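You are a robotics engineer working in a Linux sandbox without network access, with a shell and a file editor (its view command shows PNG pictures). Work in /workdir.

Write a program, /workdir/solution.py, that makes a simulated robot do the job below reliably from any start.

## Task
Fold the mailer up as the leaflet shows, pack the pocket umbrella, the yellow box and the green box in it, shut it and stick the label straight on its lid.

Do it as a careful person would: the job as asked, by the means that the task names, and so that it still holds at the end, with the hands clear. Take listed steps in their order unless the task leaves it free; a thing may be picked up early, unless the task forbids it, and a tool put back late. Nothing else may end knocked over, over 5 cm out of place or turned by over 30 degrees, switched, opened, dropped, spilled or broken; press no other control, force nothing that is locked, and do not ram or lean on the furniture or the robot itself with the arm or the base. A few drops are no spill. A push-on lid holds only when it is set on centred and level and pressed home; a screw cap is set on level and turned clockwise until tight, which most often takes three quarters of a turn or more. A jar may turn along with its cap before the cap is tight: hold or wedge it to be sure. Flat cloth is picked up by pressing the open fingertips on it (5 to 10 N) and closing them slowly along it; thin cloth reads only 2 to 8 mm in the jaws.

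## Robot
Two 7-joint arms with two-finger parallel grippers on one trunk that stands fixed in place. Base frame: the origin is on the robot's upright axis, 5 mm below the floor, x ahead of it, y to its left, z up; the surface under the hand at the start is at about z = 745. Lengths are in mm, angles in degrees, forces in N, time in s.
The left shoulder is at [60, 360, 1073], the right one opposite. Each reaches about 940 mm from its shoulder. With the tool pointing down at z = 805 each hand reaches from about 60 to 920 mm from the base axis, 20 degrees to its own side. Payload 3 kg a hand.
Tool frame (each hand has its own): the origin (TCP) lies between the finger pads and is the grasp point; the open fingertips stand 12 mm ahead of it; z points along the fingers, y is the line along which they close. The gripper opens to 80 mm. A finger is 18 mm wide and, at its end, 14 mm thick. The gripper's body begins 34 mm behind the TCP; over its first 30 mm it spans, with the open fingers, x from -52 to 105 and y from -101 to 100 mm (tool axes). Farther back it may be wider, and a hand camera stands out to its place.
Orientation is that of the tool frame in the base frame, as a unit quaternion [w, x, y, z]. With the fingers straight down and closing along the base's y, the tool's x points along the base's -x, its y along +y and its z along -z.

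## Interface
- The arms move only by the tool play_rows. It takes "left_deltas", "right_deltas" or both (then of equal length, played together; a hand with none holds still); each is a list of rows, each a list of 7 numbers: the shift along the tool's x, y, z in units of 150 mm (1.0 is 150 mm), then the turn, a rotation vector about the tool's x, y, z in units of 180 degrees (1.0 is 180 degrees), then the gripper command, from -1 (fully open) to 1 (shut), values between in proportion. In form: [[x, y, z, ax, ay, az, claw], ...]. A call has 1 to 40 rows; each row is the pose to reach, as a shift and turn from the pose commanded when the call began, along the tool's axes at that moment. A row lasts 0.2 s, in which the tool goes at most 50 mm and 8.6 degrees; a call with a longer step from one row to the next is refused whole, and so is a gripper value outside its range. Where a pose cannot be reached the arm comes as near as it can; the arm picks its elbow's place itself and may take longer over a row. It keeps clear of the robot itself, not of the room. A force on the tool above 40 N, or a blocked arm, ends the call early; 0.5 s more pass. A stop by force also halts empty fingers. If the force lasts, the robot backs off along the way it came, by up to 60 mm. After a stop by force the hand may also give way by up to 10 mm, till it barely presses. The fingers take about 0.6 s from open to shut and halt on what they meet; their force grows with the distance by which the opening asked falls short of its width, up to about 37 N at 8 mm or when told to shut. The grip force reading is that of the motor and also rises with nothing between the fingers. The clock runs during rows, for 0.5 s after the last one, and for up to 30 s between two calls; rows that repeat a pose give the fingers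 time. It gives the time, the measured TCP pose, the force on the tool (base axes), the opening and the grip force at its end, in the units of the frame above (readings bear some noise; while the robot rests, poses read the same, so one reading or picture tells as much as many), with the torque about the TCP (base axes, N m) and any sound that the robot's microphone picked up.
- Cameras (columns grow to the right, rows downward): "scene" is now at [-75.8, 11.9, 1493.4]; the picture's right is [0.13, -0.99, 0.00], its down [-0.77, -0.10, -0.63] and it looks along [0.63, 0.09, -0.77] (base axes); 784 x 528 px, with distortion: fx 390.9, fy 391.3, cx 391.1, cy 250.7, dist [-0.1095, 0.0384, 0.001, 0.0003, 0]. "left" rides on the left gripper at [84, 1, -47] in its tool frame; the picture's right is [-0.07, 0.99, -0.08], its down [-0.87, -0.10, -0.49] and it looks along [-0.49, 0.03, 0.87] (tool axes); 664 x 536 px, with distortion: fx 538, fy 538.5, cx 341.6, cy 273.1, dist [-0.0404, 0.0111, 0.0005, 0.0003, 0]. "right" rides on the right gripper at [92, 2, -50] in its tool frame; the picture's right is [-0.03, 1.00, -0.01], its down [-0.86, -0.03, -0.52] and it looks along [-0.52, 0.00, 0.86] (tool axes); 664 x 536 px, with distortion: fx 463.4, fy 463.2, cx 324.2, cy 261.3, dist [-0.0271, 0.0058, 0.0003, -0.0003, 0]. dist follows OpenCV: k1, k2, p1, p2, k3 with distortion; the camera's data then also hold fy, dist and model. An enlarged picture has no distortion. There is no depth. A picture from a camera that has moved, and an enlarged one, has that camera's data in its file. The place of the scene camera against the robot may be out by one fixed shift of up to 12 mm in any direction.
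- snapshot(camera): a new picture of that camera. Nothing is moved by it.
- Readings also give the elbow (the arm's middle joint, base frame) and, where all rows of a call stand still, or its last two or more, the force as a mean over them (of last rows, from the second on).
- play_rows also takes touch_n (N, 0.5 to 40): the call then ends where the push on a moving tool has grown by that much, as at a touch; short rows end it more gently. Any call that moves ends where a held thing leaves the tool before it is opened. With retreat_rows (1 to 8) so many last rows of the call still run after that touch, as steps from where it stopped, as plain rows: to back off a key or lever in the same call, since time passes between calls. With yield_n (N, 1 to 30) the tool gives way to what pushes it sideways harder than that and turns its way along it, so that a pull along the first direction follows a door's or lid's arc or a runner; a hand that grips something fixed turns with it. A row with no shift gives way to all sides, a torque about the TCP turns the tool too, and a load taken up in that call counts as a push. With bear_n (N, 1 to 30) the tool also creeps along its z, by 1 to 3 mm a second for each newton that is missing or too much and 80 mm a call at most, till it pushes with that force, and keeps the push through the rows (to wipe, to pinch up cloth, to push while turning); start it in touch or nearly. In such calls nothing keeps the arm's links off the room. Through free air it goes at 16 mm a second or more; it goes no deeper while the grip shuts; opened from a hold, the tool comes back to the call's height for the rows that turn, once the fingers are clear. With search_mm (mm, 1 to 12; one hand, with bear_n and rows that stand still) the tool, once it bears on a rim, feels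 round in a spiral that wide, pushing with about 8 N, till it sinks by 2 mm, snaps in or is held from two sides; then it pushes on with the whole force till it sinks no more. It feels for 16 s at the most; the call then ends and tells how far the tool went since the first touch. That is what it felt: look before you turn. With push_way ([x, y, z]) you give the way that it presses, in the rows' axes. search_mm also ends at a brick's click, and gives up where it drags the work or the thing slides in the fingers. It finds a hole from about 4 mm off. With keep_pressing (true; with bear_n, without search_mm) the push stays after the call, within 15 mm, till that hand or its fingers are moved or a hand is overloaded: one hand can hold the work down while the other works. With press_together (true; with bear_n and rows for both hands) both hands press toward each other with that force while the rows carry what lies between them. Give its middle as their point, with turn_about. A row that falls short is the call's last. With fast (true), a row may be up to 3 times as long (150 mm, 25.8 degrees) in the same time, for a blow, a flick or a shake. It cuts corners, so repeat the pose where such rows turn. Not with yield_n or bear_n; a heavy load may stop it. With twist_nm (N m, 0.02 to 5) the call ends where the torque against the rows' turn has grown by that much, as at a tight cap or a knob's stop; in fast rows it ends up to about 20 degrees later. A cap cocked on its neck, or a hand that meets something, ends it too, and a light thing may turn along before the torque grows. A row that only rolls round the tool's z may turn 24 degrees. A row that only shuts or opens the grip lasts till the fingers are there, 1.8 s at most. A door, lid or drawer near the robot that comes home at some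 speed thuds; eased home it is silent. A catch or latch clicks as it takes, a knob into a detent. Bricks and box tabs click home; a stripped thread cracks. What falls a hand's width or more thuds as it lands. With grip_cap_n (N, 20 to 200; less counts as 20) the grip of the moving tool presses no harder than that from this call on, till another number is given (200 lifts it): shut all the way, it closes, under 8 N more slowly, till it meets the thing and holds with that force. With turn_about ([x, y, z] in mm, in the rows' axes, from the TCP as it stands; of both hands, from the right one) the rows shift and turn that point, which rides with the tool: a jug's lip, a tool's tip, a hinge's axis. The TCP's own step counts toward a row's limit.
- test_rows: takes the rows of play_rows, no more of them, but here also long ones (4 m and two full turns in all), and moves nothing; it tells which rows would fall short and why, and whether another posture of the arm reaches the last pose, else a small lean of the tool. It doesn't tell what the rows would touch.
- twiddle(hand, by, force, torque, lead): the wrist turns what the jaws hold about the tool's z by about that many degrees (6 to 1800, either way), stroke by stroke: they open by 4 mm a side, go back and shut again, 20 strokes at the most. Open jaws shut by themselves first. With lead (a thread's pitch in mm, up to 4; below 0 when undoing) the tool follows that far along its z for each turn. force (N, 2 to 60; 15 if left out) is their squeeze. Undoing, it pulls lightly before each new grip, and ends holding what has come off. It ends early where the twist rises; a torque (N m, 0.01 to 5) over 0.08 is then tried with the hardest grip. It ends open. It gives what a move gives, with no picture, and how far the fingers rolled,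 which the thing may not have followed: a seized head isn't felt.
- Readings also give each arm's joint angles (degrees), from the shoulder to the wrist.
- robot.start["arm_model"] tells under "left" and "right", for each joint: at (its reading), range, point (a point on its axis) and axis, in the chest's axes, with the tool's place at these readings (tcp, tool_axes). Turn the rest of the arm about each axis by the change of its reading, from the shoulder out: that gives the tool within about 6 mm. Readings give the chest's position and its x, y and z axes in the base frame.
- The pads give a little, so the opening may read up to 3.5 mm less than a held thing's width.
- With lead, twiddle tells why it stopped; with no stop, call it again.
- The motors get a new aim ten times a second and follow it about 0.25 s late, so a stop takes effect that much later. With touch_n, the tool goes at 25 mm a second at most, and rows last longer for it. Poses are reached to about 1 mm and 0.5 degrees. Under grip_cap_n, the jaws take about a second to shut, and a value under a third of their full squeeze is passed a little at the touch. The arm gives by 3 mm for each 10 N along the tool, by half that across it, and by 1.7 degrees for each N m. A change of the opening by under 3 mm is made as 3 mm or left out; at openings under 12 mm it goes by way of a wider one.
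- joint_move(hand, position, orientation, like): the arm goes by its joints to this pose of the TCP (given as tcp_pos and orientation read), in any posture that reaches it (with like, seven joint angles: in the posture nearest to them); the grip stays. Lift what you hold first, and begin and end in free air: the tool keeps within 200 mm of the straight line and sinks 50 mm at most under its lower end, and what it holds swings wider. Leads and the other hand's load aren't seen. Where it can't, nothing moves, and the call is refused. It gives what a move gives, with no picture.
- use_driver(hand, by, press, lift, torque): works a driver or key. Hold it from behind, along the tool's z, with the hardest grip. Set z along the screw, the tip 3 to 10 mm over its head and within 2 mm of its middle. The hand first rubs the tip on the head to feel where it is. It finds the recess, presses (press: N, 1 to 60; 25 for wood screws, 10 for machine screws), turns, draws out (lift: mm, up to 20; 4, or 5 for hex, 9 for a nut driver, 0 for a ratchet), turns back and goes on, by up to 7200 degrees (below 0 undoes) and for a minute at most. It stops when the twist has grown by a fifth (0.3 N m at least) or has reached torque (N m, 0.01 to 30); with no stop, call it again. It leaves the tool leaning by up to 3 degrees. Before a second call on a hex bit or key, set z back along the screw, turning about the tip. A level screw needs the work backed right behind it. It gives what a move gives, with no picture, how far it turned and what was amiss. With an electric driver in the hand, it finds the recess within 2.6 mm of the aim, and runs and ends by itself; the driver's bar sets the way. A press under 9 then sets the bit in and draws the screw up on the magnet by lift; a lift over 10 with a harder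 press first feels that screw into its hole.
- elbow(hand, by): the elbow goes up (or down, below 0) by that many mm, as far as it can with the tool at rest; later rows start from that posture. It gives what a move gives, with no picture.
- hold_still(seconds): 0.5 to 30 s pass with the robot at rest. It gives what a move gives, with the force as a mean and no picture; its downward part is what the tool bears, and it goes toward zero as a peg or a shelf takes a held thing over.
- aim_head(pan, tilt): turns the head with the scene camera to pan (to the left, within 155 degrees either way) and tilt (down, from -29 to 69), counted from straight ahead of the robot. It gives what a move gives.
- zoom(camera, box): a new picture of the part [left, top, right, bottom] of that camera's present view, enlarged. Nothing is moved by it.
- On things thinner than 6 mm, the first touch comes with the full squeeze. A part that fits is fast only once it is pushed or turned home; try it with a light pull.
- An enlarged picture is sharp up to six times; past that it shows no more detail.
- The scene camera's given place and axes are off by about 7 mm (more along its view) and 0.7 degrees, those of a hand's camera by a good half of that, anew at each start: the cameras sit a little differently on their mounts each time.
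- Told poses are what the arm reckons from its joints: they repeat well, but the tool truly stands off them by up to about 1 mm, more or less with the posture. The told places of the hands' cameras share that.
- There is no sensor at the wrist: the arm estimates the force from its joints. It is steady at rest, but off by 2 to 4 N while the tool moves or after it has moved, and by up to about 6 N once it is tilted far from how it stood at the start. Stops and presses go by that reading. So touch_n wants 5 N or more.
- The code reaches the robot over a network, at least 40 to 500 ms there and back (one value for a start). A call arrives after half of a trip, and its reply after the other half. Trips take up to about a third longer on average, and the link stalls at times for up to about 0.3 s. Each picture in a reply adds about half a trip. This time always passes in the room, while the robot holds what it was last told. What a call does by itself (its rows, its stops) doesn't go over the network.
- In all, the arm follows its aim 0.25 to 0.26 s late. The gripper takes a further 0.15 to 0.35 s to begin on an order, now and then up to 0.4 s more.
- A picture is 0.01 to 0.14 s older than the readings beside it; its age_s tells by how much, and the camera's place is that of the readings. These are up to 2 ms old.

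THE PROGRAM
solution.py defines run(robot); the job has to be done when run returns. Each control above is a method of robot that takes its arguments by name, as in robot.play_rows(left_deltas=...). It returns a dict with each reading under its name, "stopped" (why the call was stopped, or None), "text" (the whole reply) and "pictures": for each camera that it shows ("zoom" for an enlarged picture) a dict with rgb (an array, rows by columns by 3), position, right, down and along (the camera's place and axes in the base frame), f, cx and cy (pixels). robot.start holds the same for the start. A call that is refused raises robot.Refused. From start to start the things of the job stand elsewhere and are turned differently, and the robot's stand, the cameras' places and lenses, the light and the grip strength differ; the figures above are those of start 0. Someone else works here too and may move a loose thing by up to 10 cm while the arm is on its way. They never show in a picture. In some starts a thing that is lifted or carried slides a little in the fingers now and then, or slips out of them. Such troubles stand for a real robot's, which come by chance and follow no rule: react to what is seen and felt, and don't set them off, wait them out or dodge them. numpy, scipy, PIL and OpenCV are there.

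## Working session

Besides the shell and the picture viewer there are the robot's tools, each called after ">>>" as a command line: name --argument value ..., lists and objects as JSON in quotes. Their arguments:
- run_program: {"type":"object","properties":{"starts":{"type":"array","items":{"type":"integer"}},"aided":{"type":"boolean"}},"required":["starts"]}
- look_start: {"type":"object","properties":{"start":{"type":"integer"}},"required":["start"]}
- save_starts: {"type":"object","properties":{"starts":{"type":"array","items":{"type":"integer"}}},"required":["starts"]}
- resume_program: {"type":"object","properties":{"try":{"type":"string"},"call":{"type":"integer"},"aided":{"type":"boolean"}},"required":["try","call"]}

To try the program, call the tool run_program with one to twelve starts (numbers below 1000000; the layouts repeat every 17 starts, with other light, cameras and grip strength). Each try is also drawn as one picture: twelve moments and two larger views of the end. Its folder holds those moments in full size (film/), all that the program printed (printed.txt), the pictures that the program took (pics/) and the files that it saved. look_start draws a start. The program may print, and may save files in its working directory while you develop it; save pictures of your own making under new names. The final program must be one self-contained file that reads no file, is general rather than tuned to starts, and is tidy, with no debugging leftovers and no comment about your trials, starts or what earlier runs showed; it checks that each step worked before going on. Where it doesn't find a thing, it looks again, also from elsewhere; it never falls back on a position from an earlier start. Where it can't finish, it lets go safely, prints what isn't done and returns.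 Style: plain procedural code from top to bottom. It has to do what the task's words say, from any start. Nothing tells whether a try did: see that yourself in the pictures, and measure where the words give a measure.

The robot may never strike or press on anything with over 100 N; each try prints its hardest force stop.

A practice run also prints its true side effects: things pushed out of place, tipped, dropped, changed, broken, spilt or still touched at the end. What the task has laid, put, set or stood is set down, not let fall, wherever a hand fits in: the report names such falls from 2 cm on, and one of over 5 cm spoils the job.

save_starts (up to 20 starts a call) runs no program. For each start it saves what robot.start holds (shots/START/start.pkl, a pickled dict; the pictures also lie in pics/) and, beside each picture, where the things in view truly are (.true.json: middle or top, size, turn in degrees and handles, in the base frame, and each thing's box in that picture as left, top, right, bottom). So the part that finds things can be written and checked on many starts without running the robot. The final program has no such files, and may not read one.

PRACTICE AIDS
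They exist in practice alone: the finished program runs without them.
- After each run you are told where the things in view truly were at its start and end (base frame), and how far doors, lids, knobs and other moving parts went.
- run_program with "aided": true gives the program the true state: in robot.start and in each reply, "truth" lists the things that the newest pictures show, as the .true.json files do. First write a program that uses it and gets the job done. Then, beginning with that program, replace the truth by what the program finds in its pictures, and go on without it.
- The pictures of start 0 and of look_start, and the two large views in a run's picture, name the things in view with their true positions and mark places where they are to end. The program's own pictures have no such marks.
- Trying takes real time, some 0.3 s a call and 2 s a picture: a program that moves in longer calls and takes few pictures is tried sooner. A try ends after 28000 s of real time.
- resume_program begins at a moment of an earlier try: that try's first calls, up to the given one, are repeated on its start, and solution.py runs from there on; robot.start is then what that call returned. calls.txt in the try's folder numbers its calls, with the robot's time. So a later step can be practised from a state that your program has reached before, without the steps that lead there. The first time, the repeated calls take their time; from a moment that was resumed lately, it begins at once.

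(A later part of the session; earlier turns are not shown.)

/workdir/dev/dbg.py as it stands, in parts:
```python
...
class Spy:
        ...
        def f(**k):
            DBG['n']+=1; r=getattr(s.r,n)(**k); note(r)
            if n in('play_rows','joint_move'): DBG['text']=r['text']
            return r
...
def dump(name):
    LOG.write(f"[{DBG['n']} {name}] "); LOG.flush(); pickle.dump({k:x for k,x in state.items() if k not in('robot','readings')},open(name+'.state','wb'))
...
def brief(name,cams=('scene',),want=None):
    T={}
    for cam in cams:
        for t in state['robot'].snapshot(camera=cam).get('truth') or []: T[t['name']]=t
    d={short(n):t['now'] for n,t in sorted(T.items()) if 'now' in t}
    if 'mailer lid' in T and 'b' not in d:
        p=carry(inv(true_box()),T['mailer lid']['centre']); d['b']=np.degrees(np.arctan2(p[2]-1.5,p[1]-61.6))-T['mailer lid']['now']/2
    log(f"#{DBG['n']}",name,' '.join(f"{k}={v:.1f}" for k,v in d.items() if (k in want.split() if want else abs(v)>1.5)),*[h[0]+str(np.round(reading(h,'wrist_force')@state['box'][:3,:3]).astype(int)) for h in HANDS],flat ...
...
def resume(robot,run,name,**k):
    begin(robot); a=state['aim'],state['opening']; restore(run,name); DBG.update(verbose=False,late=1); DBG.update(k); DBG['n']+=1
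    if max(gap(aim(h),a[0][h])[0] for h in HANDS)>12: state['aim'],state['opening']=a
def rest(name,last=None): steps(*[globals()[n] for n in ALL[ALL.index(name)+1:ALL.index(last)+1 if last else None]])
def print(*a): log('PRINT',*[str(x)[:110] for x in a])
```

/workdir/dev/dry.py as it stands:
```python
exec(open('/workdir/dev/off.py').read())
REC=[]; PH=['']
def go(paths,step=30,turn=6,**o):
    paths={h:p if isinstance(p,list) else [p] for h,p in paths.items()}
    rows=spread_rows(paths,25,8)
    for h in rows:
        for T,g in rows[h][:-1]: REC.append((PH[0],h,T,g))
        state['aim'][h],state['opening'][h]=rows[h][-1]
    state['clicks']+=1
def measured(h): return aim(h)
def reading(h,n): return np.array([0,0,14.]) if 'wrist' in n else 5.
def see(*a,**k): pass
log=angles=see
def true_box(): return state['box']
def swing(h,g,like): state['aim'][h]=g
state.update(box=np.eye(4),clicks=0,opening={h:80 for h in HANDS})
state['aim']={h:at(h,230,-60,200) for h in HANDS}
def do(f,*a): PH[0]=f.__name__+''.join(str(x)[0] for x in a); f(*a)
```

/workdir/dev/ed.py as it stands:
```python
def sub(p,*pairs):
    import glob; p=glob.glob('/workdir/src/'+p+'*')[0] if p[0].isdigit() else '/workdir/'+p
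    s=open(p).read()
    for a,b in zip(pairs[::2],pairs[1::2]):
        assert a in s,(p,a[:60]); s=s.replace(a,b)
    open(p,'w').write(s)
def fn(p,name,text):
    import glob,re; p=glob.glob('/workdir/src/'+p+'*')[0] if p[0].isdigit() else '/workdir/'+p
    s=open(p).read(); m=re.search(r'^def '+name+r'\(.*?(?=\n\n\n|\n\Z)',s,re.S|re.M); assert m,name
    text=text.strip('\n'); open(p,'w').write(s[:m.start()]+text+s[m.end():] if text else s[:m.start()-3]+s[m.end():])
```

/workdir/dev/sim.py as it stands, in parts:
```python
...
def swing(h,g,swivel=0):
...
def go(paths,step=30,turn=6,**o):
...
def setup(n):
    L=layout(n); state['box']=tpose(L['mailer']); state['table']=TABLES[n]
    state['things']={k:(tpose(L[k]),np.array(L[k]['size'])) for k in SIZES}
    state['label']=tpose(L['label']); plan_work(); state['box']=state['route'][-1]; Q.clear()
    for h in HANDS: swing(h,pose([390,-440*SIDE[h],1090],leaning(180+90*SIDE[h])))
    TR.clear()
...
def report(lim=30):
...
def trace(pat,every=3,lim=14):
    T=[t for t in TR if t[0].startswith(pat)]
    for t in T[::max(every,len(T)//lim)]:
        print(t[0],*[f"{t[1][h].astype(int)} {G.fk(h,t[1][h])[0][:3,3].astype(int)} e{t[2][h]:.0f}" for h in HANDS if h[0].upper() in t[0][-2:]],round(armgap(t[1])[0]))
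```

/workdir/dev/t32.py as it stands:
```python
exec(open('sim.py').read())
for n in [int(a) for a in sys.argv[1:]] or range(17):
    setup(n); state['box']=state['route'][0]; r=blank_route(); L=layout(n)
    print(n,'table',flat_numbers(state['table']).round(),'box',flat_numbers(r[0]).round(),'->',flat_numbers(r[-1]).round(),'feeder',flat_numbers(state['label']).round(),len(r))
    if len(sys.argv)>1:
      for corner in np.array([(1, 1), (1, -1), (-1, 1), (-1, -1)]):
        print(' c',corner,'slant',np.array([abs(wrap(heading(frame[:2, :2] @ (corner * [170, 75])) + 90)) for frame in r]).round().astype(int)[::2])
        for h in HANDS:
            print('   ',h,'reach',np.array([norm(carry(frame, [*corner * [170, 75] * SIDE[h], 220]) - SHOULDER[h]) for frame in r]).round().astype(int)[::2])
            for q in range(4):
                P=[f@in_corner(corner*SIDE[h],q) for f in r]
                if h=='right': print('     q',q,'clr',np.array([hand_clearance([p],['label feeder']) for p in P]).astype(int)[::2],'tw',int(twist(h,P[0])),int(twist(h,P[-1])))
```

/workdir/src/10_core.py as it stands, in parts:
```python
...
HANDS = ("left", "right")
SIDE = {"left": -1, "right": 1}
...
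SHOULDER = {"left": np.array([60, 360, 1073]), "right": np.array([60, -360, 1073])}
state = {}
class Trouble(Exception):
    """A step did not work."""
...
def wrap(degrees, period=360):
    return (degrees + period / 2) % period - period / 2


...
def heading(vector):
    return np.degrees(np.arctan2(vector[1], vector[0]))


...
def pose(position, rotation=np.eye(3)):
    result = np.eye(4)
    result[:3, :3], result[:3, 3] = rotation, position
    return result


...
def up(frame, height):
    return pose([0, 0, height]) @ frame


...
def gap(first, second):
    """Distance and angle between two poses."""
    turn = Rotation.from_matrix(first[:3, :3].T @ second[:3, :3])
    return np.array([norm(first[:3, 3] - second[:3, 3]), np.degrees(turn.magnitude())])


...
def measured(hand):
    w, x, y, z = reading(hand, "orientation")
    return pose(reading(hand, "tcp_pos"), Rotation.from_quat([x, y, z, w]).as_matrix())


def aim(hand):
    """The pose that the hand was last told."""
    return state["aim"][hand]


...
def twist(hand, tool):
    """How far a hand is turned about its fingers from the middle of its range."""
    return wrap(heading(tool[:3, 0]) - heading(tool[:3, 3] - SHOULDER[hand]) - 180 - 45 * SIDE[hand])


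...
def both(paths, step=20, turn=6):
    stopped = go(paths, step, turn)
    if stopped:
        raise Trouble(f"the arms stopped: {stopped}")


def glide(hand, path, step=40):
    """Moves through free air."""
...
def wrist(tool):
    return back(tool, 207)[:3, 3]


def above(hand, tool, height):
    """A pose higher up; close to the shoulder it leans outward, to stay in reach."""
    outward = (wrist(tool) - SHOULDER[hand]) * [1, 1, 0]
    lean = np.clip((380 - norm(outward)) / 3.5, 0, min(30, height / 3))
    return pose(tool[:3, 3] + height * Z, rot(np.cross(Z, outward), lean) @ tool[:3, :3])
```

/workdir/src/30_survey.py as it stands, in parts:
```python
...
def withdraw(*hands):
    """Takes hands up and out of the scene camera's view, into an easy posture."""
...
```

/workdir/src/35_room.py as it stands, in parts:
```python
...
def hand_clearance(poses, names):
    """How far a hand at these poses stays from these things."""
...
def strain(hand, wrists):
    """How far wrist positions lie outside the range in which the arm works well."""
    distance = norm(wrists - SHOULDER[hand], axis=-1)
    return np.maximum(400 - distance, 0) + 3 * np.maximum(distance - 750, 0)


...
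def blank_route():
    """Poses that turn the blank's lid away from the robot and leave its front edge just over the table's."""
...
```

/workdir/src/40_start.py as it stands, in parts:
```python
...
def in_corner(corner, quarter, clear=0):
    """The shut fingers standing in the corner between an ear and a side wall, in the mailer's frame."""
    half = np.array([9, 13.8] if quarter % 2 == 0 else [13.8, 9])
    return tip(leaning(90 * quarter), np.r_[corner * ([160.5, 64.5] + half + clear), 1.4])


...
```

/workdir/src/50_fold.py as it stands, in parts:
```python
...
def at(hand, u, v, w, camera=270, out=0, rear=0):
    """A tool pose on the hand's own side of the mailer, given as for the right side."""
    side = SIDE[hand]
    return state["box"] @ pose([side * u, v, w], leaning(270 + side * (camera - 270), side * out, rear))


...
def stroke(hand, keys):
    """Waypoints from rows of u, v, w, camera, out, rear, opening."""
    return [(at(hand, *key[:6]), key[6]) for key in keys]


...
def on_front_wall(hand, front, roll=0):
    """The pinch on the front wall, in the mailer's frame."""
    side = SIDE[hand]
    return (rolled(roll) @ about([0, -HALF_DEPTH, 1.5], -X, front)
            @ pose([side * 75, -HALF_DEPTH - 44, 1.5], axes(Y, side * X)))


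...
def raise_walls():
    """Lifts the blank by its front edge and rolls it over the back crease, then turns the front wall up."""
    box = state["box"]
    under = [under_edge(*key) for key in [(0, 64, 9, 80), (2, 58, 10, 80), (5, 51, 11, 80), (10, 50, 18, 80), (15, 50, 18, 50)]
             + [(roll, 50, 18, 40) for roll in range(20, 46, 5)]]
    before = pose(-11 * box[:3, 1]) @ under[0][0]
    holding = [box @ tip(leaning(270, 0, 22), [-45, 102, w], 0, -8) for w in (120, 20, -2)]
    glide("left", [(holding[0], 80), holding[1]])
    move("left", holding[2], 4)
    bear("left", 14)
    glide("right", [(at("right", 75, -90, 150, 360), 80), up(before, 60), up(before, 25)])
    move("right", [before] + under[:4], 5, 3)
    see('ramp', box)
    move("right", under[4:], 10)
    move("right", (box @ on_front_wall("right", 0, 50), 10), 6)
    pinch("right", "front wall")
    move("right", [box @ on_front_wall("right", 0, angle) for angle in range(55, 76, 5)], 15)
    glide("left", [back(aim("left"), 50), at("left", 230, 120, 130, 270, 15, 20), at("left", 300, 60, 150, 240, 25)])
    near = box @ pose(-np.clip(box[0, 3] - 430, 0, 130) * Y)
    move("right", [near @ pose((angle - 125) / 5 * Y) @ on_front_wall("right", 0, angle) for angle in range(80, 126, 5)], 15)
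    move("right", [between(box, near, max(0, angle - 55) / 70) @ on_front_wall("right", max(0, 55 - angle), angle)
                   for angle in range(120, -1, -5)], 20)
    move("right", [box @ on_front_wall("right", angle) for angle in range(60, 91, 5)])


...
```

```bash
cd /workdir/dev; python3 - <<'E'
exec(open('/workdir/dev/ed.py').read())
fn('40','plan_stroke','''
def best_stand(hand, corner, route):
    """For how many poses of a route the hand can stand in a corner, and by how many quarters it is turned for that."""
    stands = []
    for quarter in range(4):
        poses = [frame @ in_corner(corner, quarter, 7) for frame in route]
        count = np.argmax([abs(twist(hand, tool)) > 155 or norm(wrist(tool) - SHOULDER[hand]) > 795
                           or hand_clearance([tool], ["label feeder"]) < 5 for tool in poses] + [True])
        stands.append((count, -max([0] + [abs(twist(hand, tool)) for tool in poses[:count]]), quarter))
    return max(stands)[::2]


def plan_stroke(route):
    """The longest first part of a route that two fingers can follow, and each hand's corner and turn."""
    strokes = []
    for corner in np.array([(1, 1), (1, -1), (-1, 1), (-1, -1)]):
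        slants = np.array([abs(wrap(heading(frame[:2, :2] @ (corner * [170, 75])) + 90)) for frame in route])
        for limit, worth in ((72, 1), (95, 0.2)):
            part = route[:np.argmax(np.r_[slants > limit, True])]
            stands = {hand: best_stand(hand, corner * SIDE[hand], part) for hand in HANDS}
            count = min(stand[0] for stand in stands.values())
            strokes.append((worth * count - slants[:count].max(initial=0) / 100, route[:count],
                            {hand: (corner * SIDE[hand], stands[hand][1]) for hand in HANDS}))
    _, part, stands = max(strokes, key=lambda stroke: stroke[0])
    if not part:
        raise Trouble("the hands have no room at the blank")
    return part, stands
''')
fn('40','push_blank','''
def push_blank(route):
    """Slides the blank between two fingers in opposite corners."""
    def stand(hand, frame, clear=0, height=0):
        return up(frame @ in_corner(*stands[hand], clear), height)

    route, stands = plan_stroke(route)
    for hand in HANDS:
        swing(hand, above(hand, stand(hand, route[0], 7), 130))
    both({hand: (above(hand, stand(hand, route[0], 7), 30), 0) for hand in HANDS})
    if not (go({hand: [stand(hand, route[0], 7, 8), stand(hand, route[0], 6), stand(hand, route[0])] for hand in HANDS}, 4)
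            or go({hand: [stand(hand, frame) for frame in route] for hand in HANDS}, 15)):
        go({hand: [stand(hand, route[-1], 2), stand(hand, route[-1], 3, 8)] for hand in HANDS})
    both({hand: up(aim(hand), 20) for hand in HANDS}, 7)
''')
E
cat > t33.py <<'E'
exec(open('sim.py').read())
print(G.AM['right']['range'])
for n in [int(a) for a in sys.argv[1:]] or range(17):
    setup(n); B=state['box']; state['box']=state['route'][0]; s=''
    for k in range(5):
        withdraw(*HANDS); TR.clear(); R=blank_route(); r,st=plan_stroke(R); push_blank(R); state['box']=r[-1]
        s+=f" | {len(r)}/{len(R)} c{st['right'][0]} q{st['left'][1]}{st['right'][1]} clr{hand_clearance([f@in_corner(*st['right']) for f in r],['label feeder']):.0f} {report(36)}"
        if gap(B,r[-1])[1]<3: break
    print(n,s)
E
python3 t33.py
```

```text
[[-164.0, 164.0], [-99.0, 99.0], [-164.0, 164.0], [6.0, 174.0], [-164.0, 164.0], [-33.0, 179.0], [-209.0, 119.0]]
0  | 8/8 c[1 1] q20 clr44 {}
1  | 9/9 c[1 1] q20 clr36 {}
2  | 22/41 c[-1  1] q00 clr16 {} | 25/25 c[1 1] q30 clr50 {'push_blankLR lj4': 3}
3  | 12/12 c[1 1] q20 clr26 {'push_blankLR lj4': 1}
4  | 9/9 c[1 1] q20 clr19 {'push_blankLR lj4': 2}
5  | 14/34 c[-1  1] q31 clr50 {} | 25/25 c[1 1] q30 clr50 {}
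6  | 19/19 c[1 1] q23 clr50 {'push_blankLR lj4': 1}
7  | 15/34 c[-1 -1] q13 clr50 {} | 25/25 c[ 1 -1] q23 clr29 {}
8  | 9/9 c[ 1 -1] q20 clr50 {}
9  | 11/11 c[ 1 -1] q20 clr50 {}
10  | 12/12 c[ 1 -1] q20 clr19 {}
11  | 19/24 c[ 1 -1] q22 clr17 {'push_blankLR lj4': 1, 'push_blankLR lj6': 2} | 12/12 c[ 1 -1] q20 clr19 {'push_blankLR lj4': 5}
12  | 10/40 c[-1  1] q12 clr50 {} | 16/35 c[-1 -1] q13 clr18 {} | 25/25 c[ 1 -1] q23 clr50 {}
13  | 14/33 c[-1  1] q30 clr22 {} | 25/25 c[1 1] q30 clr50 {}
14  | 8/8 c[ 1 -1] q20 clr50 {'push_blankLR rj4': 4}
15  | 8/8 c[ 1 -1] q20 clr50 {}
16  | 13/13 c[1 1] q20 clr-1 {'push_blankLR lj4': 5}
```

```bash
cd /workdir/dev; python3 - <<'E'
exec(open('/workdir/dev/ed.py').read())
fn('40','best_stand','''
def best_stand(hand, corner, route):
    """For how many poses of a route the hand can stand in a corner, with what margin, and turned by how many quarters."""
    stands = []
    for quarter in range(4):
        pairs = [[frame @ in_corner(corner, quarter, clear) for clear in (0, 7)] for frame in route]
        margins = np.array([min(155 - abs(twist(hand, pair[0])), 30 - strain(hand, wrist(pair[0])) / 5,
                                hand_clearance(pair, ["label feeder"]) - 5) for pair in pairs])
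        count = np.argmax(np.r_[margins < 0, True])
        stands.append((count, margins[:count].min(initial=30) - abs(twist(hand, pairs[0][0])) / 20, quarter))
    return max(stands)
''')
fn('40','plan_stroke','''
def plan_stroke(route):
    """The longest first part of a route that two fingers can follow, and each hand's corner and turn."""
    strokes = []
    for corner in np.array([(1, 1), (1, -1), (-1, 1), (-1, -1)]):
        slants = np.array([abs(wrap(heading(frame[:2, :2] @ (corner * [170, 75])) + 90)) for frame in route])
        for limit, worth in ((72, 1), (95, 0.2)):
            if slants[0] <= limit:
                part = route[:np.argmax(np.r_[slants > limit, True])]
                counts, margins, quarters = zip(*[best_stand(hand, corner * SIDE[hand], part) for hand in HANDS])
                strokes.append((worth * min(counts) + sum(margins) / 100, route[:min(counts)],
                                {hand: (corner * SIDE[hand], quarter) for hand, quarter in zip(HANDS, quarters)}))
    _, part, stands = max(strokes, key=lambda stroke: stroke[0])
    if not part:
        raise Trouble("the hands have no room at the blank")
    return part, stands
''')
E
python3 t33.py
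```

```text
[[-164.0, 164.0], [-99.0, 99.0], [-164.0, 164.0], [6.0, 174.0], [-164.0, 164.0], [-33.0, 179.0], [-209.0, 119.0]]
0  | 8/8 c[ 1 -1] q20 clr50 {}
1  | 9/9 c[1 1] q23 clr50 {}
2  | 22/41 c[-1  1] q00 clr16 {} | 25/25 c[1 1] q31 clr50 {'push_blankLR lj4': 3}
3  | 12/12 c[ 1 -1] q20 clr50 {}
4  | 9/9 c[ 1 -1] q30 clr50 {}
5  | 14/34 c[-1  1] q02 clr50 {} | 25/25 c[1 1] q31 clr50 {}
6  | 19/19 c[1 1] q13 clr50 {'push_blankLR lj4': 1}
7  | 15/34 c[-1 -1] q12 clr50 {} | 25/25 c[ 1 -1] q13 clr29 {}
8  | 9/9 c[ 1 -1] q20 clr50 {}
9  | 11/11 c[ 1 -1] q20 clr50 {}
10  | 12/12 c[1 1] q20 clr50 {'push_blankLR lj4': 1}
11  | 19/24 c[ 1 -1] q12 clr17 {'push_blankLR lj4': 1, 'push_blankLR lerr': -4} | 12/12 c[ 1 -1] q20 clr19 {'push_blankLR lj4': 5}
12  | 10/40 c[-1  1] q12 clr50 {} | 16/35 c[-1 -1] q12 clr19 {} | 25/25 c[ 1 -1] q13 clr50 {}
13  | 14/33 c[-1  1] q00 clr22 {} | 25/25 c[1 1] q31 clr50 {}
14  | 8/8 c[ 1 -1] q20 clr50 {'push_blankLR rj4': 4}
15  | 8/8 c[ 1 -1] q20 clr50 {}
16  | 11/13 c[1 1] q22 clr23 {} | 9/9 c[ 1 -1] q20 clr50 {}
```

```bash
cd /workdir/dev; python3 - <<'E'
exec(open('/workdir/dev/ed.py').read())
sub('40','30 - strain(hand, wrist(pair[0])) / 5','21 - strain(hand, wrist(pair[0])) / 5')
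E
python3 t33.py
```

```text
[[-164.0, 164.0], [-99.0, 99.0], [-164.0, 164.0], [6.0, 174.0], [-164.0, 164.0], [-33.0, 179.0], [-209.0, 119.0]]
0  | 8/8 c[ 1 -1] q20 clr50 {}
1  | 9/9 c[1 1] q20 clr36 {}
2  | 22/41 c[-1  1] q00 clr16 {} | 25/25 c[1 1] q31 clr50 {'push_blankLR lj4': 3}
3  | 12/12 c[ 1 -1] q20 clr50 {}
4  | 9/9 c[ 1 -1] q30 clr50 {}
5  | 14/34 c[-1  1] q02 clr50 {} | 25/25 c[1 1] q31 clr50 {}
6  | 17/19 c[1 1] q13 clr50 {'push_blankLR lj4': 1} | 9/9 c[ 1 -1] q20 clr50 {}
7  | 15/34 c[-1 -1] q12 clr50 {} | 25/25 c[ 1 -1] q13 clr29 {}
8  | 9/9 c[ 1 -1] q20 clr50 {}
9  | 11/11 c[ 1 -1] q20 clr50 {}
10  | 12/12 c[ 1 -1] q20 clr19 {}
11  | 5/24 c[-1 -1] q13 clr50 {} | 5/24 c[-1 -1] q13 clr50 {} | 5/24 c[-1 -1] q13 clr50 {} | 5/24 c[-1 -1] q13 clr50 {} | 5/24 c[-1 -1] q13 clr50 {}
12  | 10/40 c[-1  1] q12 clr50 {} | 16/35 c[-1 -1] q12 clr19 {} | 25/25 c[ 1 -1] q13 clr50 {}
13  | 14/33 c[-1  1] q00 clr22 {} | 25/25 c[1 1] q31 clr50 {}
14  | 8/8 c[ 1 -1] q20 clr50 {'push_blankLR rj4': 4}
15  | 8/8 c[ 1 -1] q20 clr50 {}
16  | 11/13 c[1 1] q22 clr23 {} | 9/9 c[ 1 -1] q20 clr50 {}
```

```bash
cd /workdir/dev; python3 t32.py 11 | grep -v ' q '; python3 - <<'E'
exec(open('/workdir/dev/ed.py').read())
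sub('40','21 - strain(hand, wrist(pair[0])) / 5','30 - strain(hand, wrist(pair[0])) / 5')
E
cat >> t33.py <<'E'
E
python3 - <<'E'
import os; os.chdir('/workdir/dev')
exec(open('sim.py').read())
setup(11); state['box']=state['route'][0]; withdraw(*HANDS); TR.clear(); push_blank(blank_route()); trace('push',1,40)
E
```

```text
11 table [226. 156. 741.   5.] box [467. 166. 741.  -2.] -> [328. 127. 741. -85.] feeder [ 490. -182.  815.  -85.] 24
 c [1 1] slant [112 112 112 103  94  86  77  68  59  51  42  33]
    left reach [370 370 370 345 325 295 263 237 215 219 220 213]
    right reach [838 838 838 804 773 753 726 688 659 616 573 531]
 c [ 1 -1] slant [64 64 64 55 47 38 29 21 12  3  6 14]
    left reach [288 288 288 282 285 289 291 294 302 322 337 342]
    right reach [735 735 735 688 647 616 582 541 514 475 443 419]
 c [-1  1] slant [116 116 116 125 133 142 151 159 168 177 174 166]
    left reach [646 646 646 637 632 615 588 560 524 516 498 464]
    right reach [662 662 662 671 683 712 739 753 777 773 771 771]
 c [-1 -1] slant [ 68  68  68  77  86  94 103 112 121 129 138 147]
    left reach [603 603 603 606 613 612 601 586 566 568 560 535]
    right reach [526 526 526 527 536 565 598 621 658 666 680 699]
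push_blankLR [ 24 -10   0 165   0  49 -66] [288 252 859] e0 [36 45  0 82  0 52 38] [640  74 859] e0 87
push_blankLR [ 24  -7   0 169   0  38 -66] [288 252 834] e0 [36 47  0 82  0 50 38] [640  74 834] e0 104
push_blankLR [ 24  -3   0 171   0  26 -66] [288 252 809] e0 [36 50  0 81  0 48 38] [640  74 809] e0 122
push_blankLR [ 23   4   1 173   0  13 -66] [291 251 783] e4 [36 53  0 80  0 46 38] [640  74 784] e0 136
push_blankLR [  0   9  11 173 -44   4 -36] [288 252 773] e0 [36 54  0 80  0 45 38] [640  74 773] e0 160
push_blankLR [  25   17  -18  161 -103   -5   19] [288 252 762] e1 [36 55  0 79  0 44 38] [640  74 762] e0 148
push_blankLR [  17   19  -10  159 -110   -3   26] [289 251 754] e0 [36 56  0 78  0 44 38] [639  75 754] e0 130
push_blankLR [  21   20  -13  158 -106   -4   23] [295 245 754] e0 [37 56  0 79  0 44 39] [633  81 754] e0 122
push_blankLR [  21   20  -13  159 -106   -4   23] [295 245 754] e0 [37 56  0 79  0 44 39] [633  81 754] e0 122
push_blankLR [  21   20  -13  159 -106   -4   23] [295 245 754] e0 [37 56  0 79  0 44 39] [633  81 754] e0 122
push_blankLR [  21   20  -13  159 -106   -4   23] [295 245 754] e0 [37 56  0 79  0 44 39] [633  81 754] e0 122
push_blankLR [  21   20  -13  159 -106   -4   23] [295 245 754] e0 [37 56  0 79  0 44 39] [633  81 754] e0 122
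push_blankLR [  21   20  -13  159 -106   -4   23] [295 245 754] e0 [37 56  0 79  0 44 39] [633  81 754] e0 122
push_blankLR [  19   20  -12  158 -110   -4   22] [293 251 754] e0 [37 52  0 87  0 40 42] [617  62 754] e0 130
push_blankLR [  19   20  -12  158 -113   -4   20] [293 257 754] e0 [38 48 -1 94  1 36 46] [602  43 754] e0 141
push_blankLR [  19   20  -13  157 -116   -5   17] [295 262 754] e0 [ 38  45  -2 100   3  33  49] [587  26 754] e0 153
push_blankLR [  20   21  -15  156 -117   -6   14] [301 267 754] e0 [ 38  43  -3 105   4  31  52] [574  10 754] e0 166
push_blankLR [  20   22  -18  154 -120   -7   10] [311 281 754] e0 [ 39  41  -3 108   5  29  56] [564   4 754] e0 181
push_blankLR [  17   22  -17  154 -124   -8    7] [313 294 754] e0 [ 41  39  -4 113   6  27  60] [544  -1 754] e0 195
push_blankLR [  15   22  -17  152 -127   -8    4] [317 306 754] e0 [ 43  37  -5 117   7  25  64] [525  -6 754] e0 203
push_blankLR [  12   23  -17  151 -131   -8    1] [321 321 754] e0 [ 45  36  -6 120   8  23  69] [505  -6 754] e0 212
push_blankLR [  12   23  -17  150 -133   -9    0] [323 322 754] e0 [ 46  33  -6 125  10  21  72] [481 -18 754] e0 219
push_blankLR [  10   23  -16  150 -136   -9   -3] [326 335 754] e0 [ 49  32  -7 129  11  19  77] [457 -16 754] e0 229
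push_blankLR [   8   24  -16  148 -139  -10   -6] [330 344 754] e0 [ 52  30  -7 132  13  17  82] [435 -16 754] e0 240
push_blankLR [   6   24  -15  147 -142  -10   -9] [336 358 754] e0 [ 55  29  -8 134  14  16  88] [413  -9 754] e0 251
push_blankLR [   9   25  -16  145 -143  -12  -10] [346 351 754] e0 [ 56  27  -8 138  16  14  91] [394 -21 754] e0 259
push_blankLR [  11   27  -17  142 -145  -13  -10] [357 345 754] e0 [ 58  26  -8 141  18  12  95] [377 -29 754] e0 267
push_blankLR [  11   27  -17  142 -145  -13  -11] [358 348 754] e0 [ 58  26  -8 142  18  12  95] [376 -32 754] e0 272
push_blankLR [  12   26  -19  142 -146  -14  -10] [359 349 762] e0 [ 58  24  -9 143  18  13  95] [376 -33 762] e0 275
push_blankLR [  18   23  -24  143 -148  -17   -7] [359 349 782] e0 [ 60  21 -12 144  16  15  97] [376 -33 782] e0 273
```

```bash
cd /workdir; cat dev/e35.py; dev/lg 106 | cut -c1-260 | head -40; tail -5 runs/098_start8/log.txt | cut -c1-400
```

```text
def test(hand,poses):
    rows=[]
    for g in poses:
        m=inv(aim(hand))@g; rows.append(np.r_[m[:3,3]/150,Rotation.from_matrix(m[:3,:3]).as_rotvec()/np.pi,-1].tolist())
    return state['robot'].test_rows(**{hand+'_deltas':rows})['text']
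def run(robot):
    begin(robot); DBG.update(verbose=False); withdraw(*HANDS); first=1
    swing('right',pose([400,-100,950],leaning(0)))
    for edge in (225,250,280):
      for o in (0,20,35,-20):
        out=[]
        for y in (-150,-75,0,60,120,180):
            box=state['box']=flat_pose(edge+100,y+75,735,-90)
            def ue(roll,steep,depth,opening):
                return box@tip(rot(-X,steep)@rot(Z,o)@axes(Y,X),carry(rolled(roll),[75,-119,0]),opening/2,0,12-depth)
            P=[ue(*k) for k in [(0,64,9,80),(5,51,11,80),(10,50,18,80),(15,50,18,50),(25,50,18,40),(35,50,18,40),(45,50,18,40)]]
            t=test('right',[up(pose(-11*X)@P[0],60)]+P)
            if first and 'short' in t: log(t[:600]); first=0
            s=re.findall(r'row (\d+): ([^;]*); short by ([\d.]+)',t)
            out.append(f"{''.join(a[0] for a in s)}:{s[0][1][-5:]}:{max(float(a[2]) for a in s):.0f}" if s else 'ok' if 'every row' in t else t[:60])
        log(edge,o,*[f'{x:16}' for x in out])
/workdir/runs/106_start8
225 0 ok               ok               ok               ok               ok               ok              
right hand would fall short: row 1, 2, 3, 4, 5, 6, 7, 8 (row 1: the arm would meet the robot's body; short by 34.0 mm and 13.0 degrees; another posture of the arm reaches the last pose)
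225 20 1: body:34       2: body:4        2: body:4        2: body:4        2: body:4        2: body:4       
225 35 1:lder):19       2:lder):49       2: body:11       2: body:20       2: body:11       2: body:11      
225 -20 2: body:5        2: body:5        2: body:5        2: body:5        2: body:5        1:r arm:43      
250 0 ok               ok               ok               ok               ok               ok              
250 20 1: body:19       3: body:16       3: body:18       3: body:17       3: body:17       3: body:18      
250 35 2: body:57       2:lder):36       2: body:8        2: body:8        2: body:8        2: body:8       
250 -20 3: body:18       3: body:18       3: body:18       3: body:18       3: body:18       1:r arm:21      
280 0 ok               ok               ok               ok               ok               ok              
280 20 ok               ok               ok               3: body:5        ok               ok              
280 35 3:lder):15       3:lder):21       3:lder):12       ok               ok               3: body:6       
280 -20 ok               ok               ok               ok               ok               ok              
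[41 survey] [83 clear_room] #88 blank [425. -41. -76.] 0.87 err [0.4 0.4 0.4 0.5]
#100 blank [345.  64. -85.] 0.88 err [ 1.1  0.1  0.4 -0.1]
[100 turn_blank]  #107 raise_walls r e[32.9 14.2] F[-1  0  1] g80.1[  18   27   38  148 -105   36   58] out of reach ["right hand out of reach, approached as far as the arm can: row 6 (row 6: the arm would meet the robot's body; short by 4.0 mm and 0.0 degrees)"]
EXC Trouble('the right arm stopped: out of reach') [('run', 1644), ('steps', 1627), ('raise_walls', 1067), ('move', 202)]
#109 pic 01exc  ('at', [-1, 0, 0], 0)
```

```bash
cd /workdir/dev; python3 - <<'E'
exec(open('/workdir/dev/ed.py').read())
sub('50','''(10, 50, 18, 80), (15, 50, 18, 50)]
             + [(roll, 50, 18, 40) for roll in range(20, 46, 5)]]''','''(10, 50, 18, 80), (15, 53, 18, 60)]
             + [(roll, min(36 + roll, 60), 18, 40) for roll in range(20, 56, 5)]]''',
'on_front_wall("right", 0, 50), 10)','on_front_wall("right", 0, 60), 10)',
'range(55, 76, 5)','(65, 70, 75)',
'near = box @ pose(-np.clip(box[0, 3] - 430, 0, 130) * Y)','near = box @ pose([0, -np.clip(box[0, 3] - 430, 0, 130), 3])')
E
cat > e36.py <<'E'
def run(robot):
    resume(robot,'098_start8','turn_blank',n=100,verbose=True,skip=('ramp','slid','ears','roll','rock','shut','lock','wing','umb','box','door')); DBG['q']=1
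    raise_walls(); brief('walls'); DBG.update(verbose=False,q=0); dump('raise_walls'); rest('raise_walls')
E
./mk e36
```

```text
(no output)
```

>>> resume_program --try "098_start8" --call 100 --aided true

```text
start 8: the program ran to its end; ended at 183 s after 10 calls; force stops 0; side effects: um box back is still touched; picture: runs/107_start8/film.png
truly, at the start (base frame, mm): mailer middle [424.0, -41.0, 732.0], turned -76.0 degrees; pocket umbrella middle [516.0, 371.0, 743.0], turned 130.0 degrees; mailer inside top [428.0, -40.0, 734.0], turned -76.0 degrees; yellow box middle [290.0, 270.0, 741.0], turned -67.0 degrees; green box middle [353.0, -289.0, 742.0], turned 146.0 degrees; label middle [626.0, -342.0, 806.0], turned -96.0 degrees; label feeder middle [664.0, -346.0, 768.0], turned -96.0 degrees; mailer right inner wall middle [473.0, -232.0, 732.0], turned to 0.0 degrees (shut 90.0, open 0.0); mailer left lid wing middle [572.0, 113.0, 732.0], turned to 0.0 degrees (shut 90.0, open 0.0); mailer right wall top middle [465.0, -201.0, 732.0], turned to 0.0 degrees (shut 90.0, open 0.0); mailer right outer wall middle [457.0, -170.0, 732.0], turned to 0.0 degrees (shut 90.0, open 0.0); mailer right back ear middle [542.0, -143.0, 732.0], turned to 0.0 degrees (shut 90.0, open 0.0); mailer left back ear middle [480.0, 104.0, 732.0], turned to 0.0 degrees (shut 90.0, open 0.0); mailer right front ear middle [369.0, -186.0, 732.0], turned to -0.0 degrees (shut 90.0, open 0.0); mailer tuck flap middle [681.0, 24.0, 732.0], turned to -0.0 degrees (shut 90.0, open 0.0); mailer right lid wing middle [627.0, -107.0, 732.0], turned to 0.0 degrees (shut 90.0, open 0.0)
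truly, at the end (base frame, mm): mailer middle [345.0, 65.0, 732.0], turned -85.0 degrees; pocket umbrella middle [567.0, 453.0, 743.0], turned 130.0 degrees; mailer inside top [349.0, 65.0, 734.0], turned -85.0 degrees; yellow box middle [417.0, 502.0, 741.0], turned -66.0 degrees; green box middle [424.0, -482.0, 742.0], turned 146.0 degrees; mailer back wall middle [436.0, 72.0, 732.0], turned to -0.0 degrees (shut 90.0, open 0.0); mailer right front ear middle [267.0, -69.0, 732.0], turned to 0.0 degrees (shut 90.0, open 0.0); mailer front wall middle [255.0, 57.0, 732.0], turned to -0.0 degrees (shut 90.0, open 0.0); mailer left back ear middle [424.0, 199.0, 732.0], turned to 0.0 degrees (shut 90.0, open 0.0); mailer lid middle [524.0, 79.0, 732.0], turned to 0.0 degrees (shut 90.0, open 0.0); mailer left lid wing middle [516.0, 192.0, 732.0], turned to 0.0 degrees (shut 90.0, open 0.0); mailer right outer wall middle [356.0, -68.0, 732.0], turned to -0.0 degrees (shut 90.0, open 0.0); mailer right wall top middle [359.0, -100.0, 732.0], turned to 0.0 degrees (shut 90.0, open 0.0); mailer left outer wall middle [335.0, 197.0, 732.0], turned to 0.0 degrees (shut 90.0, open 0.0); mailer left wall top middle [332.0, 229.0, 732.0], turned to 0.0 degrees (shut 90.0, open 0.0); mailer right back ear middle [445.0, -55.0, 732.0], turned to 0.0 degrees (shut 90.0, open 0.0)
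truly, parts that move: mailer right inner wall turns from 90 (shut) to 0 (open) degrees: 0 at the start, 0 to 0 on the way, 0 at the end; mailer left lid wing turns from 90 (shut) to 0 (open) degrees: 0 at the start, 0 to 0 on the way, 0 at the end; mailer right wall top turns from 90 (shut) to 0 (open) degrees: 0 at the start, 0 to 0 on the way, 0 at the end; mailer right outer wall turns from 90 (shut) to 0 (open) degrees: 0 at the start, 0 to 0 on the way, -0 at the end; mailer right back ear turns from 90 (shut) to 0 (open) degrees: 0 at the start, 0 to 0 on the way, 0 at the end; mailer left back ear turns from 90 (shut) to 0 (open) degrees: 0 at the start, 0 to 0 on the way, 0 at the end; mailer right front ear turns from 90 (shut) to 0 (open) degrees: -0 at the start, -0 to 0.1 on the way, 0 at the end; mailer tuck flap turns from 90 (shut) to 0 (open) degrees: -0 at the start, -0 to -0 on the way, 0 at the end
```

```bash
cd /workdir; dev/lg
```

```text
/workdir/runs/107_start8
 #102 raise_walls l e[1.7 0.4] F[0 1 3] g80.1[ -2  31  29 131  -5  39  35]  
 #103 raise_walls l e[4.6 0.3] F[-4  4 19] g80.1[ -1  34  28 131  -7  38  36]  
 #105 raise_walls r e[4.  0.6] F[0 0 0] g80.1[  18   23   39  149 -101   34   55]  
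 #107 raise_walls r e[1.2 0.5] F[ 0  0 -1] g80.1[  17   22   39  150 -100   33   55]  
 #108 raise_walls r e[32.7 14.2] F[0 0 2] g80.1[  19   27   37  147 -105   36   58] out of reach ["right hand out of reach, approached as far as the arm can: row 6 (row 6: the arm would meet the robot's body; short by 4.0 mm and 0.0 degrees)"]
EXC Trouble('the right arm stopped: out of reach') [('run', 1659), ('raise_walls', 1075), ('move', 202)]
#110 pic 01exc  ('at', [-1, 0, 0], 0)
```

```bash
cd /workdir/dev; python3 - <<'E'
exec(open('/workdir/dev/ed.py').read())
sub('50','''    glide("left", [(holding[0], 80), holding[1]])''','''    swing("right", at("right", 170, 10, 200, 360))
    glide("left", [(holding[0], 80), holding[1]])''')
E
cat > t34.py <<'E'
exec(open('sim.py').read())
for n in [int(a) for a in sys.argv[1:]] or range(17):
    setup(n); withdraw(*HANDS); TR.clear(); raise_walls(); print(n,report(40))
    if len(sys.argv)>1: trace('',1,40)
E
python3 t34.py; python3 t34.py 8 | head -20
```

```text
0 {}
1 {}
2 {}
3 {}
4 {}
5 {'raise_wallsR rj6': 1, 'raise_wallsR rerr': -37, 'raise_wallsR rj5': 1}
6 {}
7 {}
8 {}
9 {}
10 {}
11 {}
12 {}
13 {}
14 {}
15 {}
16 {}
8 {}
swingR [ -2 -33   0 152   0  60 -93] [ 418 -377 1060] e0 461
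swingR [ 18 -22   0 153   0  48 -74] [ 427 -235  997] e0 486
raise_wallsL [-13 -37   4 153   1  65 -94] [ 393  417 1073] e0 402
raise_wallsL [-14 -33  13 154   4  63 -75] [ 399  372 1041] e0 358
raise_wallsL [-14 -28  21 153   7  61 -56] [ 406  326 1009] e0 312
raise_wallsL [-15 -20  29 150   9  59 -37] [412 281 977] e0 272
raise_wallsL [-17 -11  35 147   9  57 -18] [418 236 945] e0 238
raise_wallsL [-17   0  40 142   7  55   2] [425 191 913] e0 209
raise_wallsL [-15  10  41 137   3  52  22] [431 146 881] e0 184
raise_wallsL [-11  19  38 135   0  47  33] [434 123 840] e0 177
raise_wallsL [ -8  27  34 134  -6  41  36] [434 123 790] e0 186
raise_wallsL [ -4  35  30 132 -10  36  38] [434 123 743] e0 200
raise_wallsR [ 42 -10   2 155   0  34 -51] [345 -82 920] e0 191
raise_wallsR [ 45  -7   6 156   1  30 -44] [301 -48 900] e0 175
raise_wallsR [ 48  -3  11 156   1  26 -36] [258 -14 881] e0 171
raise_wallsR [ 45   2  11 157 -44  15   4] [255 -14 846] e0 191
raise_wallsR [ 52  10   7 152 -87  22  48] [252 -14 811] e0 217
raise_wallsR [ 52  17   6 149 -97  22  57] [252 -14 776] e0 213
raise_wallsR [  52   23    5  145 -102   23   62] [263 -13 751] e0 197
```

```bash
cd /workdir/dev; python3 - <<'E'
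exec(open('/workdir/dev/ed.py').read())
sub('50','''    swing("right", at("right", 170, 10, 200, 360))
''','''    swing("right", up(before, 90), -90)
''','''[(at("right", 75, -90, 150, 360), 80), up(before, 60), up(before, 25)])''','''(up(before, 25), 80))''')
fn('10','swing','''
def swing(hand, goal, swivel=0):
    """Takes the arm by its joints to a pose, with its elbow up and its forearm turned by about a swivel."""
    like = [SIDE[hand] * heading(goal[:3, 3] - SHOULDER[hand]), 0, 0, 140, swivel, 40, -45 - swivel - SIDE[hand] * twist(hand, goal)]
    x, y, z, w = Rotation.from_matrix(goal[:3, :3]).as_quat().tolist()
    state["readings"] = state["robot"].joint_move(
        hand=hand, position=goal[:3, 3].tolist(), orientation=[w, x, y, z], like=[float(angle) for angle in like])
    state["aim"][hand] = measured(hand)
''')
E
python3 t34.py | grep -v '{}'; python3 t34.py 8 | grep 'R \[' | head -8; ./mk e36
```

```text
swingR [  1 -30   0 152 -15  57 -75] [ 430 -387 1048] e0 468
swingR [ 30 -13   0 154 -46  39 -18] [ 442 -189  958] e0 445
raise_wallsR [ 59   8   0 153 -84  20  45] [252 -14 819] e0 216
raise_wallsR [ 60  17   0 148 -96  20  58] [252 -14 776] e0 212
raise_wallsR [  59   23   -1  145 -102   20   63] [263 -13 751] e0 195
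raise_wallsR [  65   19    0  149 -104   34   71] [260 -13 772] e0 226
raise_wallsR [  64   15    0  150 -101   31   66] [262 -13 791] e0 227
raise_wallsR [ 61  10  -1 151 -92  23  52] [265 -13 812] e0 213
```

>>> resume_program --try "098_start8" --call 100 --aided true

```text
start 8: the program ran to its end; ended at 182 s after 9 calls; force stops 0; side effects: um box back is still touched; picture: runs/108_start8/film.png
truly, at the start (base frame, mm): mailer middle [424.0, -41.0, 732.0], turned -76.0 degrees; pocket umbrella middle [516.0, 371.0, 743.0], turned 130.0 degrees; mailer inside top [428.0, -40.0, 734.0], turned -76.0 degrees; yellow box middle [290.0, 270.0, 741.0], turned -67.0 degrees; green box middle [353.0, -289.0, 742.0], turned 146.0 degrees; label middle [626.0, -342.0, 806.0], turned -96.0 degrees; label feeder middle [664.0, -346.0, 768.0], turned -96.0 degrees; mailer right inner wall middle [473.0, -232.0, 732.0], turned to 0.0 degrees (shut 90.0, open 0.0); mailer left lid wing middle [572.0, 113.0, 732.0], turned to 0.0 degrees (shut 90.0, open 0.0); mailer right wall top middle [465.0, -201.0, 732.0], turned to 0.0 degrees (shut 90.0, open 0.0); mailer right outer wall middle [457.0, -170.0, 732.0], turned to 0.0 degrees (shut 90.0, open 0.0); mailer right back ear middle [542.0, -143.0, 732.0], turned to 0.0 degrees (shut 90.0, open 0.0); mailer left back ear middle [480.0, 104.0, 732.0], turned to 0.0 degrees (shut 90.0, open 0.0); mailer right front ear middle [369.0, -186.0, 732.0], turned to -0.0 degrees (shut 90.0, open 0.0); mailer tuck flap middle [681.0, 24.0, 732.0], turned to -0.0 degrees (shut 90.0, open 0.0); mailer right lid wing middle [627.0, -107.0, 732.0], turned to 0.0 degrees (shut 90.0, open 0.0)
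truly, at the end (base frame, mm): mailer middle [345.0, 64.0, 732.0], turned -85.0 degrees; pocket umbrella middle [567.0, 453.0, 743.0], turned 130.0 degrees; mailer inside top [349.0, 65.0, 734.0], turned -85.0 degrees; yellow box middle [417.0, 502.0, 741.0], turned -66.0 degrees; green box middle [424.0, -482.0, 742.0], turned 146.0 degrees; mailer back wall middle [436.0, 72.0, 732.0], turned to -0.0 degrees (shut 90.0, open 0.0); mailer right front ear middle [266.0, -70.0, 732.0], turned to 0.0 degrees (shut 90.0, open 0.0); mailer front wall middle [255.0, 57.0, 732.0], turned to -0.0 degrees (shut 90.0, open 0.0); mailer left back ear middle [424.0, 199.0, 732.0], turned to 0.0 degrees (shut 90.0, open 0.0); mailer lid middle [524.0, 79.0, 732.0], turned to 0.0 degrees (shut 90.0, open 0.0); mailer left lid wing middle [516.0, 192.0, 732.0], turned to 0.0 degrees (shut 90.0, open 0.0); mailer right outer wall middle [356.0, -68.0, 732.0], turned to 0.0 degrees (shut 90.0, open 0.0); mailer right wall top middle [358.0, -100.0, 732.0], turned to 0.0 degrees (shut 90.0, open 0.0); mailer left outer wall middle [334.0, 197.0, 732.0], turned to 0.0 degrees (shut 90.0, open 0.0); mailer left wall top middle [332.0, 229.0, 732.0], turned to 0.0 degrees (shut 90.0, open 0.0); mailer right back ear middle [444.0, -55.0, 732.0], turned to 0.0 degrees (shut 90.0, open 0.0)
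truly, parts that move: mailer right inner wall turns from 90 (shut) to 0 (open) degrees: 0 at the start, 0 to 0 on the way, 0 at the end; mailer left lid wing turns from 90 (shut) to 0 (open) degrees: 0 at the start, 0 to 0 on the way, 0 at the end; mailer right wall top turns from 90 (shut) to 0 (open) degrees: 0 at the start, 0 to 0 on the way, 0 at the end; mailer right outer wall turns from 90 (shut) to 0 (open) degrees: 0 at the start, 0 to 0 on the way, 0 at the end; mailer right back ear turns from 90 (shut) to 0 (open) degrees: 0 at the start, 0 to 0 on the way, 0 at the end; mailer left back ear turns from 90 (shut) to 0 (open) degrees: 0 at the start, 0 to 0 on the way, 0 at the end; mailer right front ear turns from 90 (shut) to 0 (open) degrees: -0 at the start, -0 to 0.1 on the way, 0 at the end; mailer tuck flap turns from 90 (shut) to 0 (open) degrees: -0 at the start, -0 to -0 on the way, -0 at the end
```

```bash
cd /workdir; dev/lg
```

```text
/workdir/runs/108_start8
 #103 raise_walls l e[1.8 0.4] F[0 1 4] g80.1[ -2  31  29 131  -5  39  35]  
 #104 raise_walls l e[4.8 0.3] F[-4  2 19] g79.8[ -1  34  27 131  -6  38  36]  
 #106 raise_walls r e[0.5 0.4] F[ 1 -1  1] g79.8[ 42  18  15 149 -98  24  57]  
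 #107 raise_walls r e[33.5 14.2] F[-1  1  2] g79.8[  42   23   15  147 -104   26   62] out of reach ["right hand out of reach, approached as far as the arm can: row 6 (row 6: the arm would meet the robot's body; short by 3.0 mm and 0.0 degrees)"]
EXC Trouble('the right arm stopped: out of reach') [('run', 1660), ('raise_walls', 1076), ('move', 202)]
#109 pic 01exc  ('at', [0, 0, 0], 0)
```

```bash
cd /workdir/dev; python3 - <<'E'
exec(open('/workdir/dev/ed.py').read())
sub('50','[(0, 64, 9, 80), (2, 58, 10, 80), (5, 51, 11, 80), (10, 50, 18, 80), (15, 53, 18, 60)]','[(0, 74, 14, 80), (2, 70, 15, 80), (5, 62, 16, 80), (10, 53, 18, 80), (15, 53, 18, 60)]')
E
./mk e36
```

```text
(no output)
```

>>> resume_program --try "098_start8" --call 100 --aided true

```text
start 8: the program ran to its end; ended at 864 s after 335 calls; force stops 0; side effects: none; picture: runs/109_start8/film.png
truly, at the start (base frame, mm): mailer middle [424.0, -41.0, 732.0], turned -76.0 degrees; pocket umbrella middle [516.0, 371.0, 743.0], turned 130.0 degrees; mailer inside top [428.0, -40.0, 734.0], turned -76.0 degrees; yellow box middle [290.0, 270.0, 741.0], turned -67.0 degrees; green box middle [353.0, -289.0, 742.0], turned 146.0 degrees; label middle [626.0, -342.0, 806.0], turned -96.0 degrees; label feeder middle [664.0, -346.0, 768.0], turned -96.0 degrees; mailer right inner wall middle [473.0, -232.0, 732.0], turned to 0.0 degrees (shut 90.0, open 0.0); mailer left lid wing middle [572.0, 113.0, 732.0], turned to 0.0 degrees (shut 90.0, open 0.0); mailer right wall top middle [465.0, -201.0, 732.0], turned to 0.0 degrees (shut 90.0, open 0.0); mailer right outer wall middle [457.0, -170.0, 732.0], turned to 0.0 degrees (shut 90.0, open 0.0); mailer right back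 ear middle [542.0, -143.0, 732.0], turned to 0.0 degrees (shut 90.0, open 0.0); mailer left back ear middle [480.0, 104.0, 732.0], turned to 0.0 degrees (shut 90.0, open 0.0); mailer right front ear middle [369.0, -186.0, 732.0], turned to -0.0 degrees (shut 90.0, open 0.0); mailer tuck flap middle [681.0, 24.0, 732.0], turned to -0.0 degrees (shut 90.0, open 0.0); mailer right lid wing middle [627.0, -107.0, 732.0], turned to 0.0 degrees (shut 90.0, open 0.0)
truly, at the end (base frame, mm): mailer middle [519.0, 8.0, 732.0], turned -87.0 degrees; label middle [520.0, -18.0, 789.0], turned -87.0 degrees; label feeder middle [664.0, -346.0, 768.0], turned -96.0 degrees
truly, parts that move: mailer right inner wall turns from 90 (shut) to 0 (open) degrees: 0 at the start, 0 to 108.2 on the way, 89.9 at the end; mailer left lid wing turns from 90 (shut) to 0 (open) degrees: 0 at the start, -0.5 to 118.8 on the way, 88.9 at the end; mailer right wall top turns from 90 (shut) to 0 (open) degrees: 0 at the start, 0 to 99.4 on the way, 89.4 at the end; mailer right outer wall turns from 90 (shut) to 0 (open) degrees: 0 at the start, -0.1 to 90.5 on the way, 89.5 at the end; mailer right back ear turns from 90 (shut) to 0 (open) degrees: 0 at the start, 0 to 156.5 on the way, 89.5 at the end; mailer left back ear turns from 90 (shut) to 0 (open) degrees: 0 at the start, 0 to 157 on the way, 89.5 at the end; mailer right front ear turns from 90 (shut) to 0 (open) degrees: -0 at the start, -0 to 156.2 on the way, 89.5 at the end; mailer tuck flap turns from 90 (shut) to 0 (open) degrees: -0 at the start, -1.6 to 112.8 on the way, 88 at the end
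```

```bash
cd /workdir; dev/lg
```

```text
/workdir/runs/109_start8
 #103 raise_walls l e[1.5 0.4] F[1 1 3] g80.1[ -2  31  29 131  -5  40  35]  
 #104 raise_walls l e[4.7 0.3] F[-5  3 19] g79.8[ -1  34  27 131  -7  38  36]  
 #106 raise_walls r e[0.4 0.2] F[2 0 0] g79.8[ 33  21  18 147 -90  18  44]  
 #107 raise_walls r e[0.6 0.5] F[-2  0 -2] g79.8[  41   18   20  149 -105   37   66]  
 #108 raise_walls r e[0.4 0.3] F[-3  1 -1] g40.2[ 33   0  18 152 -76  22  27]  
 #109 raise_walls r e[0.4 0.3] F[-2  0 -2] g10.5[ 33   2  18 151 -78  22  29]  
 #110 pinch r e[0.8 0.4] F[-2 -1  0] g2.8[ 33   2  18 151 -78  22  29]  
 #111 raise_walls r e[2.  0.9] F[-7 -3 -2] g2.8[ 29   2  18 149 -31  20 -19]  
 #112 raise_walls l e[1.  0.3] F[0 0 0] g80.1[-36 -14  29 165  52  42 -17]  
 #113 raise_walls r e[2.5 0.1] F[0 0 4] g2.8[ 18  39  18  92   5  80 -61]  
 #114 raise_walls r e[1.  0.6] F[0 0 3] g2.8[  41   20   20  149 -106   36   67]  
 #115 raise_walls r e[1.  0.4] F[-2 -1  3] g2.8[ 14  23  32 148 -47  17  -4]  
#116 walls b=50.2 f=89.3 l[ 1 -1  1] r[ 1 -2  3] [0 1 0]
[116 raise_walls] #153 pic 01straddle f=87.6 beL=83.3 feL=82.2 H1L=28.3 beR=87.9 feR=84.2 ('at', [1, 1, 0], 0)
[175 fold_left_side] [209 fold_right_side]  #257 bring l e[201.3  34.2] F[1 2 2] g48.3[ 19  12 -24 158  21  14 -20] stopped in row 6 (left hand): the held thing left  
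PRINT Trying again: the left arm stopped: stopped in row 6 (left hand): the held thing left the tool; the commanded 
  items pocket [-1. 25. 15.] y4 t0 yellow [ 49. -27.  13.] y2 t0 green  [-44. -27.  14.] y1 t0
[307 pack] #345 pic 10fork wL=93.7 lid=-27.9 wR=95.2 flap=55.7 ('at', [0, -1, 0], 0)
#347 pic 11lower wL=88.5 wR=88.5 ('at', [0, -5, -1], 0)
#359 pic 13tuck b=91.0 wL=87.9 lid=55.2 wR=87.9 flap=112.7 ('at', [-2, 2, 0], 0)
#361 pic 14tuck b=91.3 wL=88.4 lid=72.4 wR=88.4 flap=101.5 ('at', [-2, 2, 0], 0)
#366 pic 15press b=91.1 wL=88.9 lid=91.1 wR=88.9 flap=88.4 ('at', [-2, 1, 1], 0)
#374 locate [519.   9. -87.] 0.54 err [-0.6  0.2  0.4 -0.2]
[374 shut] #380 label on box [355.1  88.5  75.   -9. ] 0 [805.0, 806.0] 0.67 err [-0.9  2.4  0.6  0.4]
[385 peel_label] #390 label on box [20.9 -2.1 93.  -1. ] 42 [801.0, 847.0]
[402 lay_label] #403 label on box [26.  -1.4 59.  -0. ] 2 [788.0, 792.0] 1.0 err [ 0.4  0.6  1.4 -0.9]
#433 label on box [26.  -0.4 58.  -0. ] 2 [787.0, 791.0]
[435 press_label] 
```

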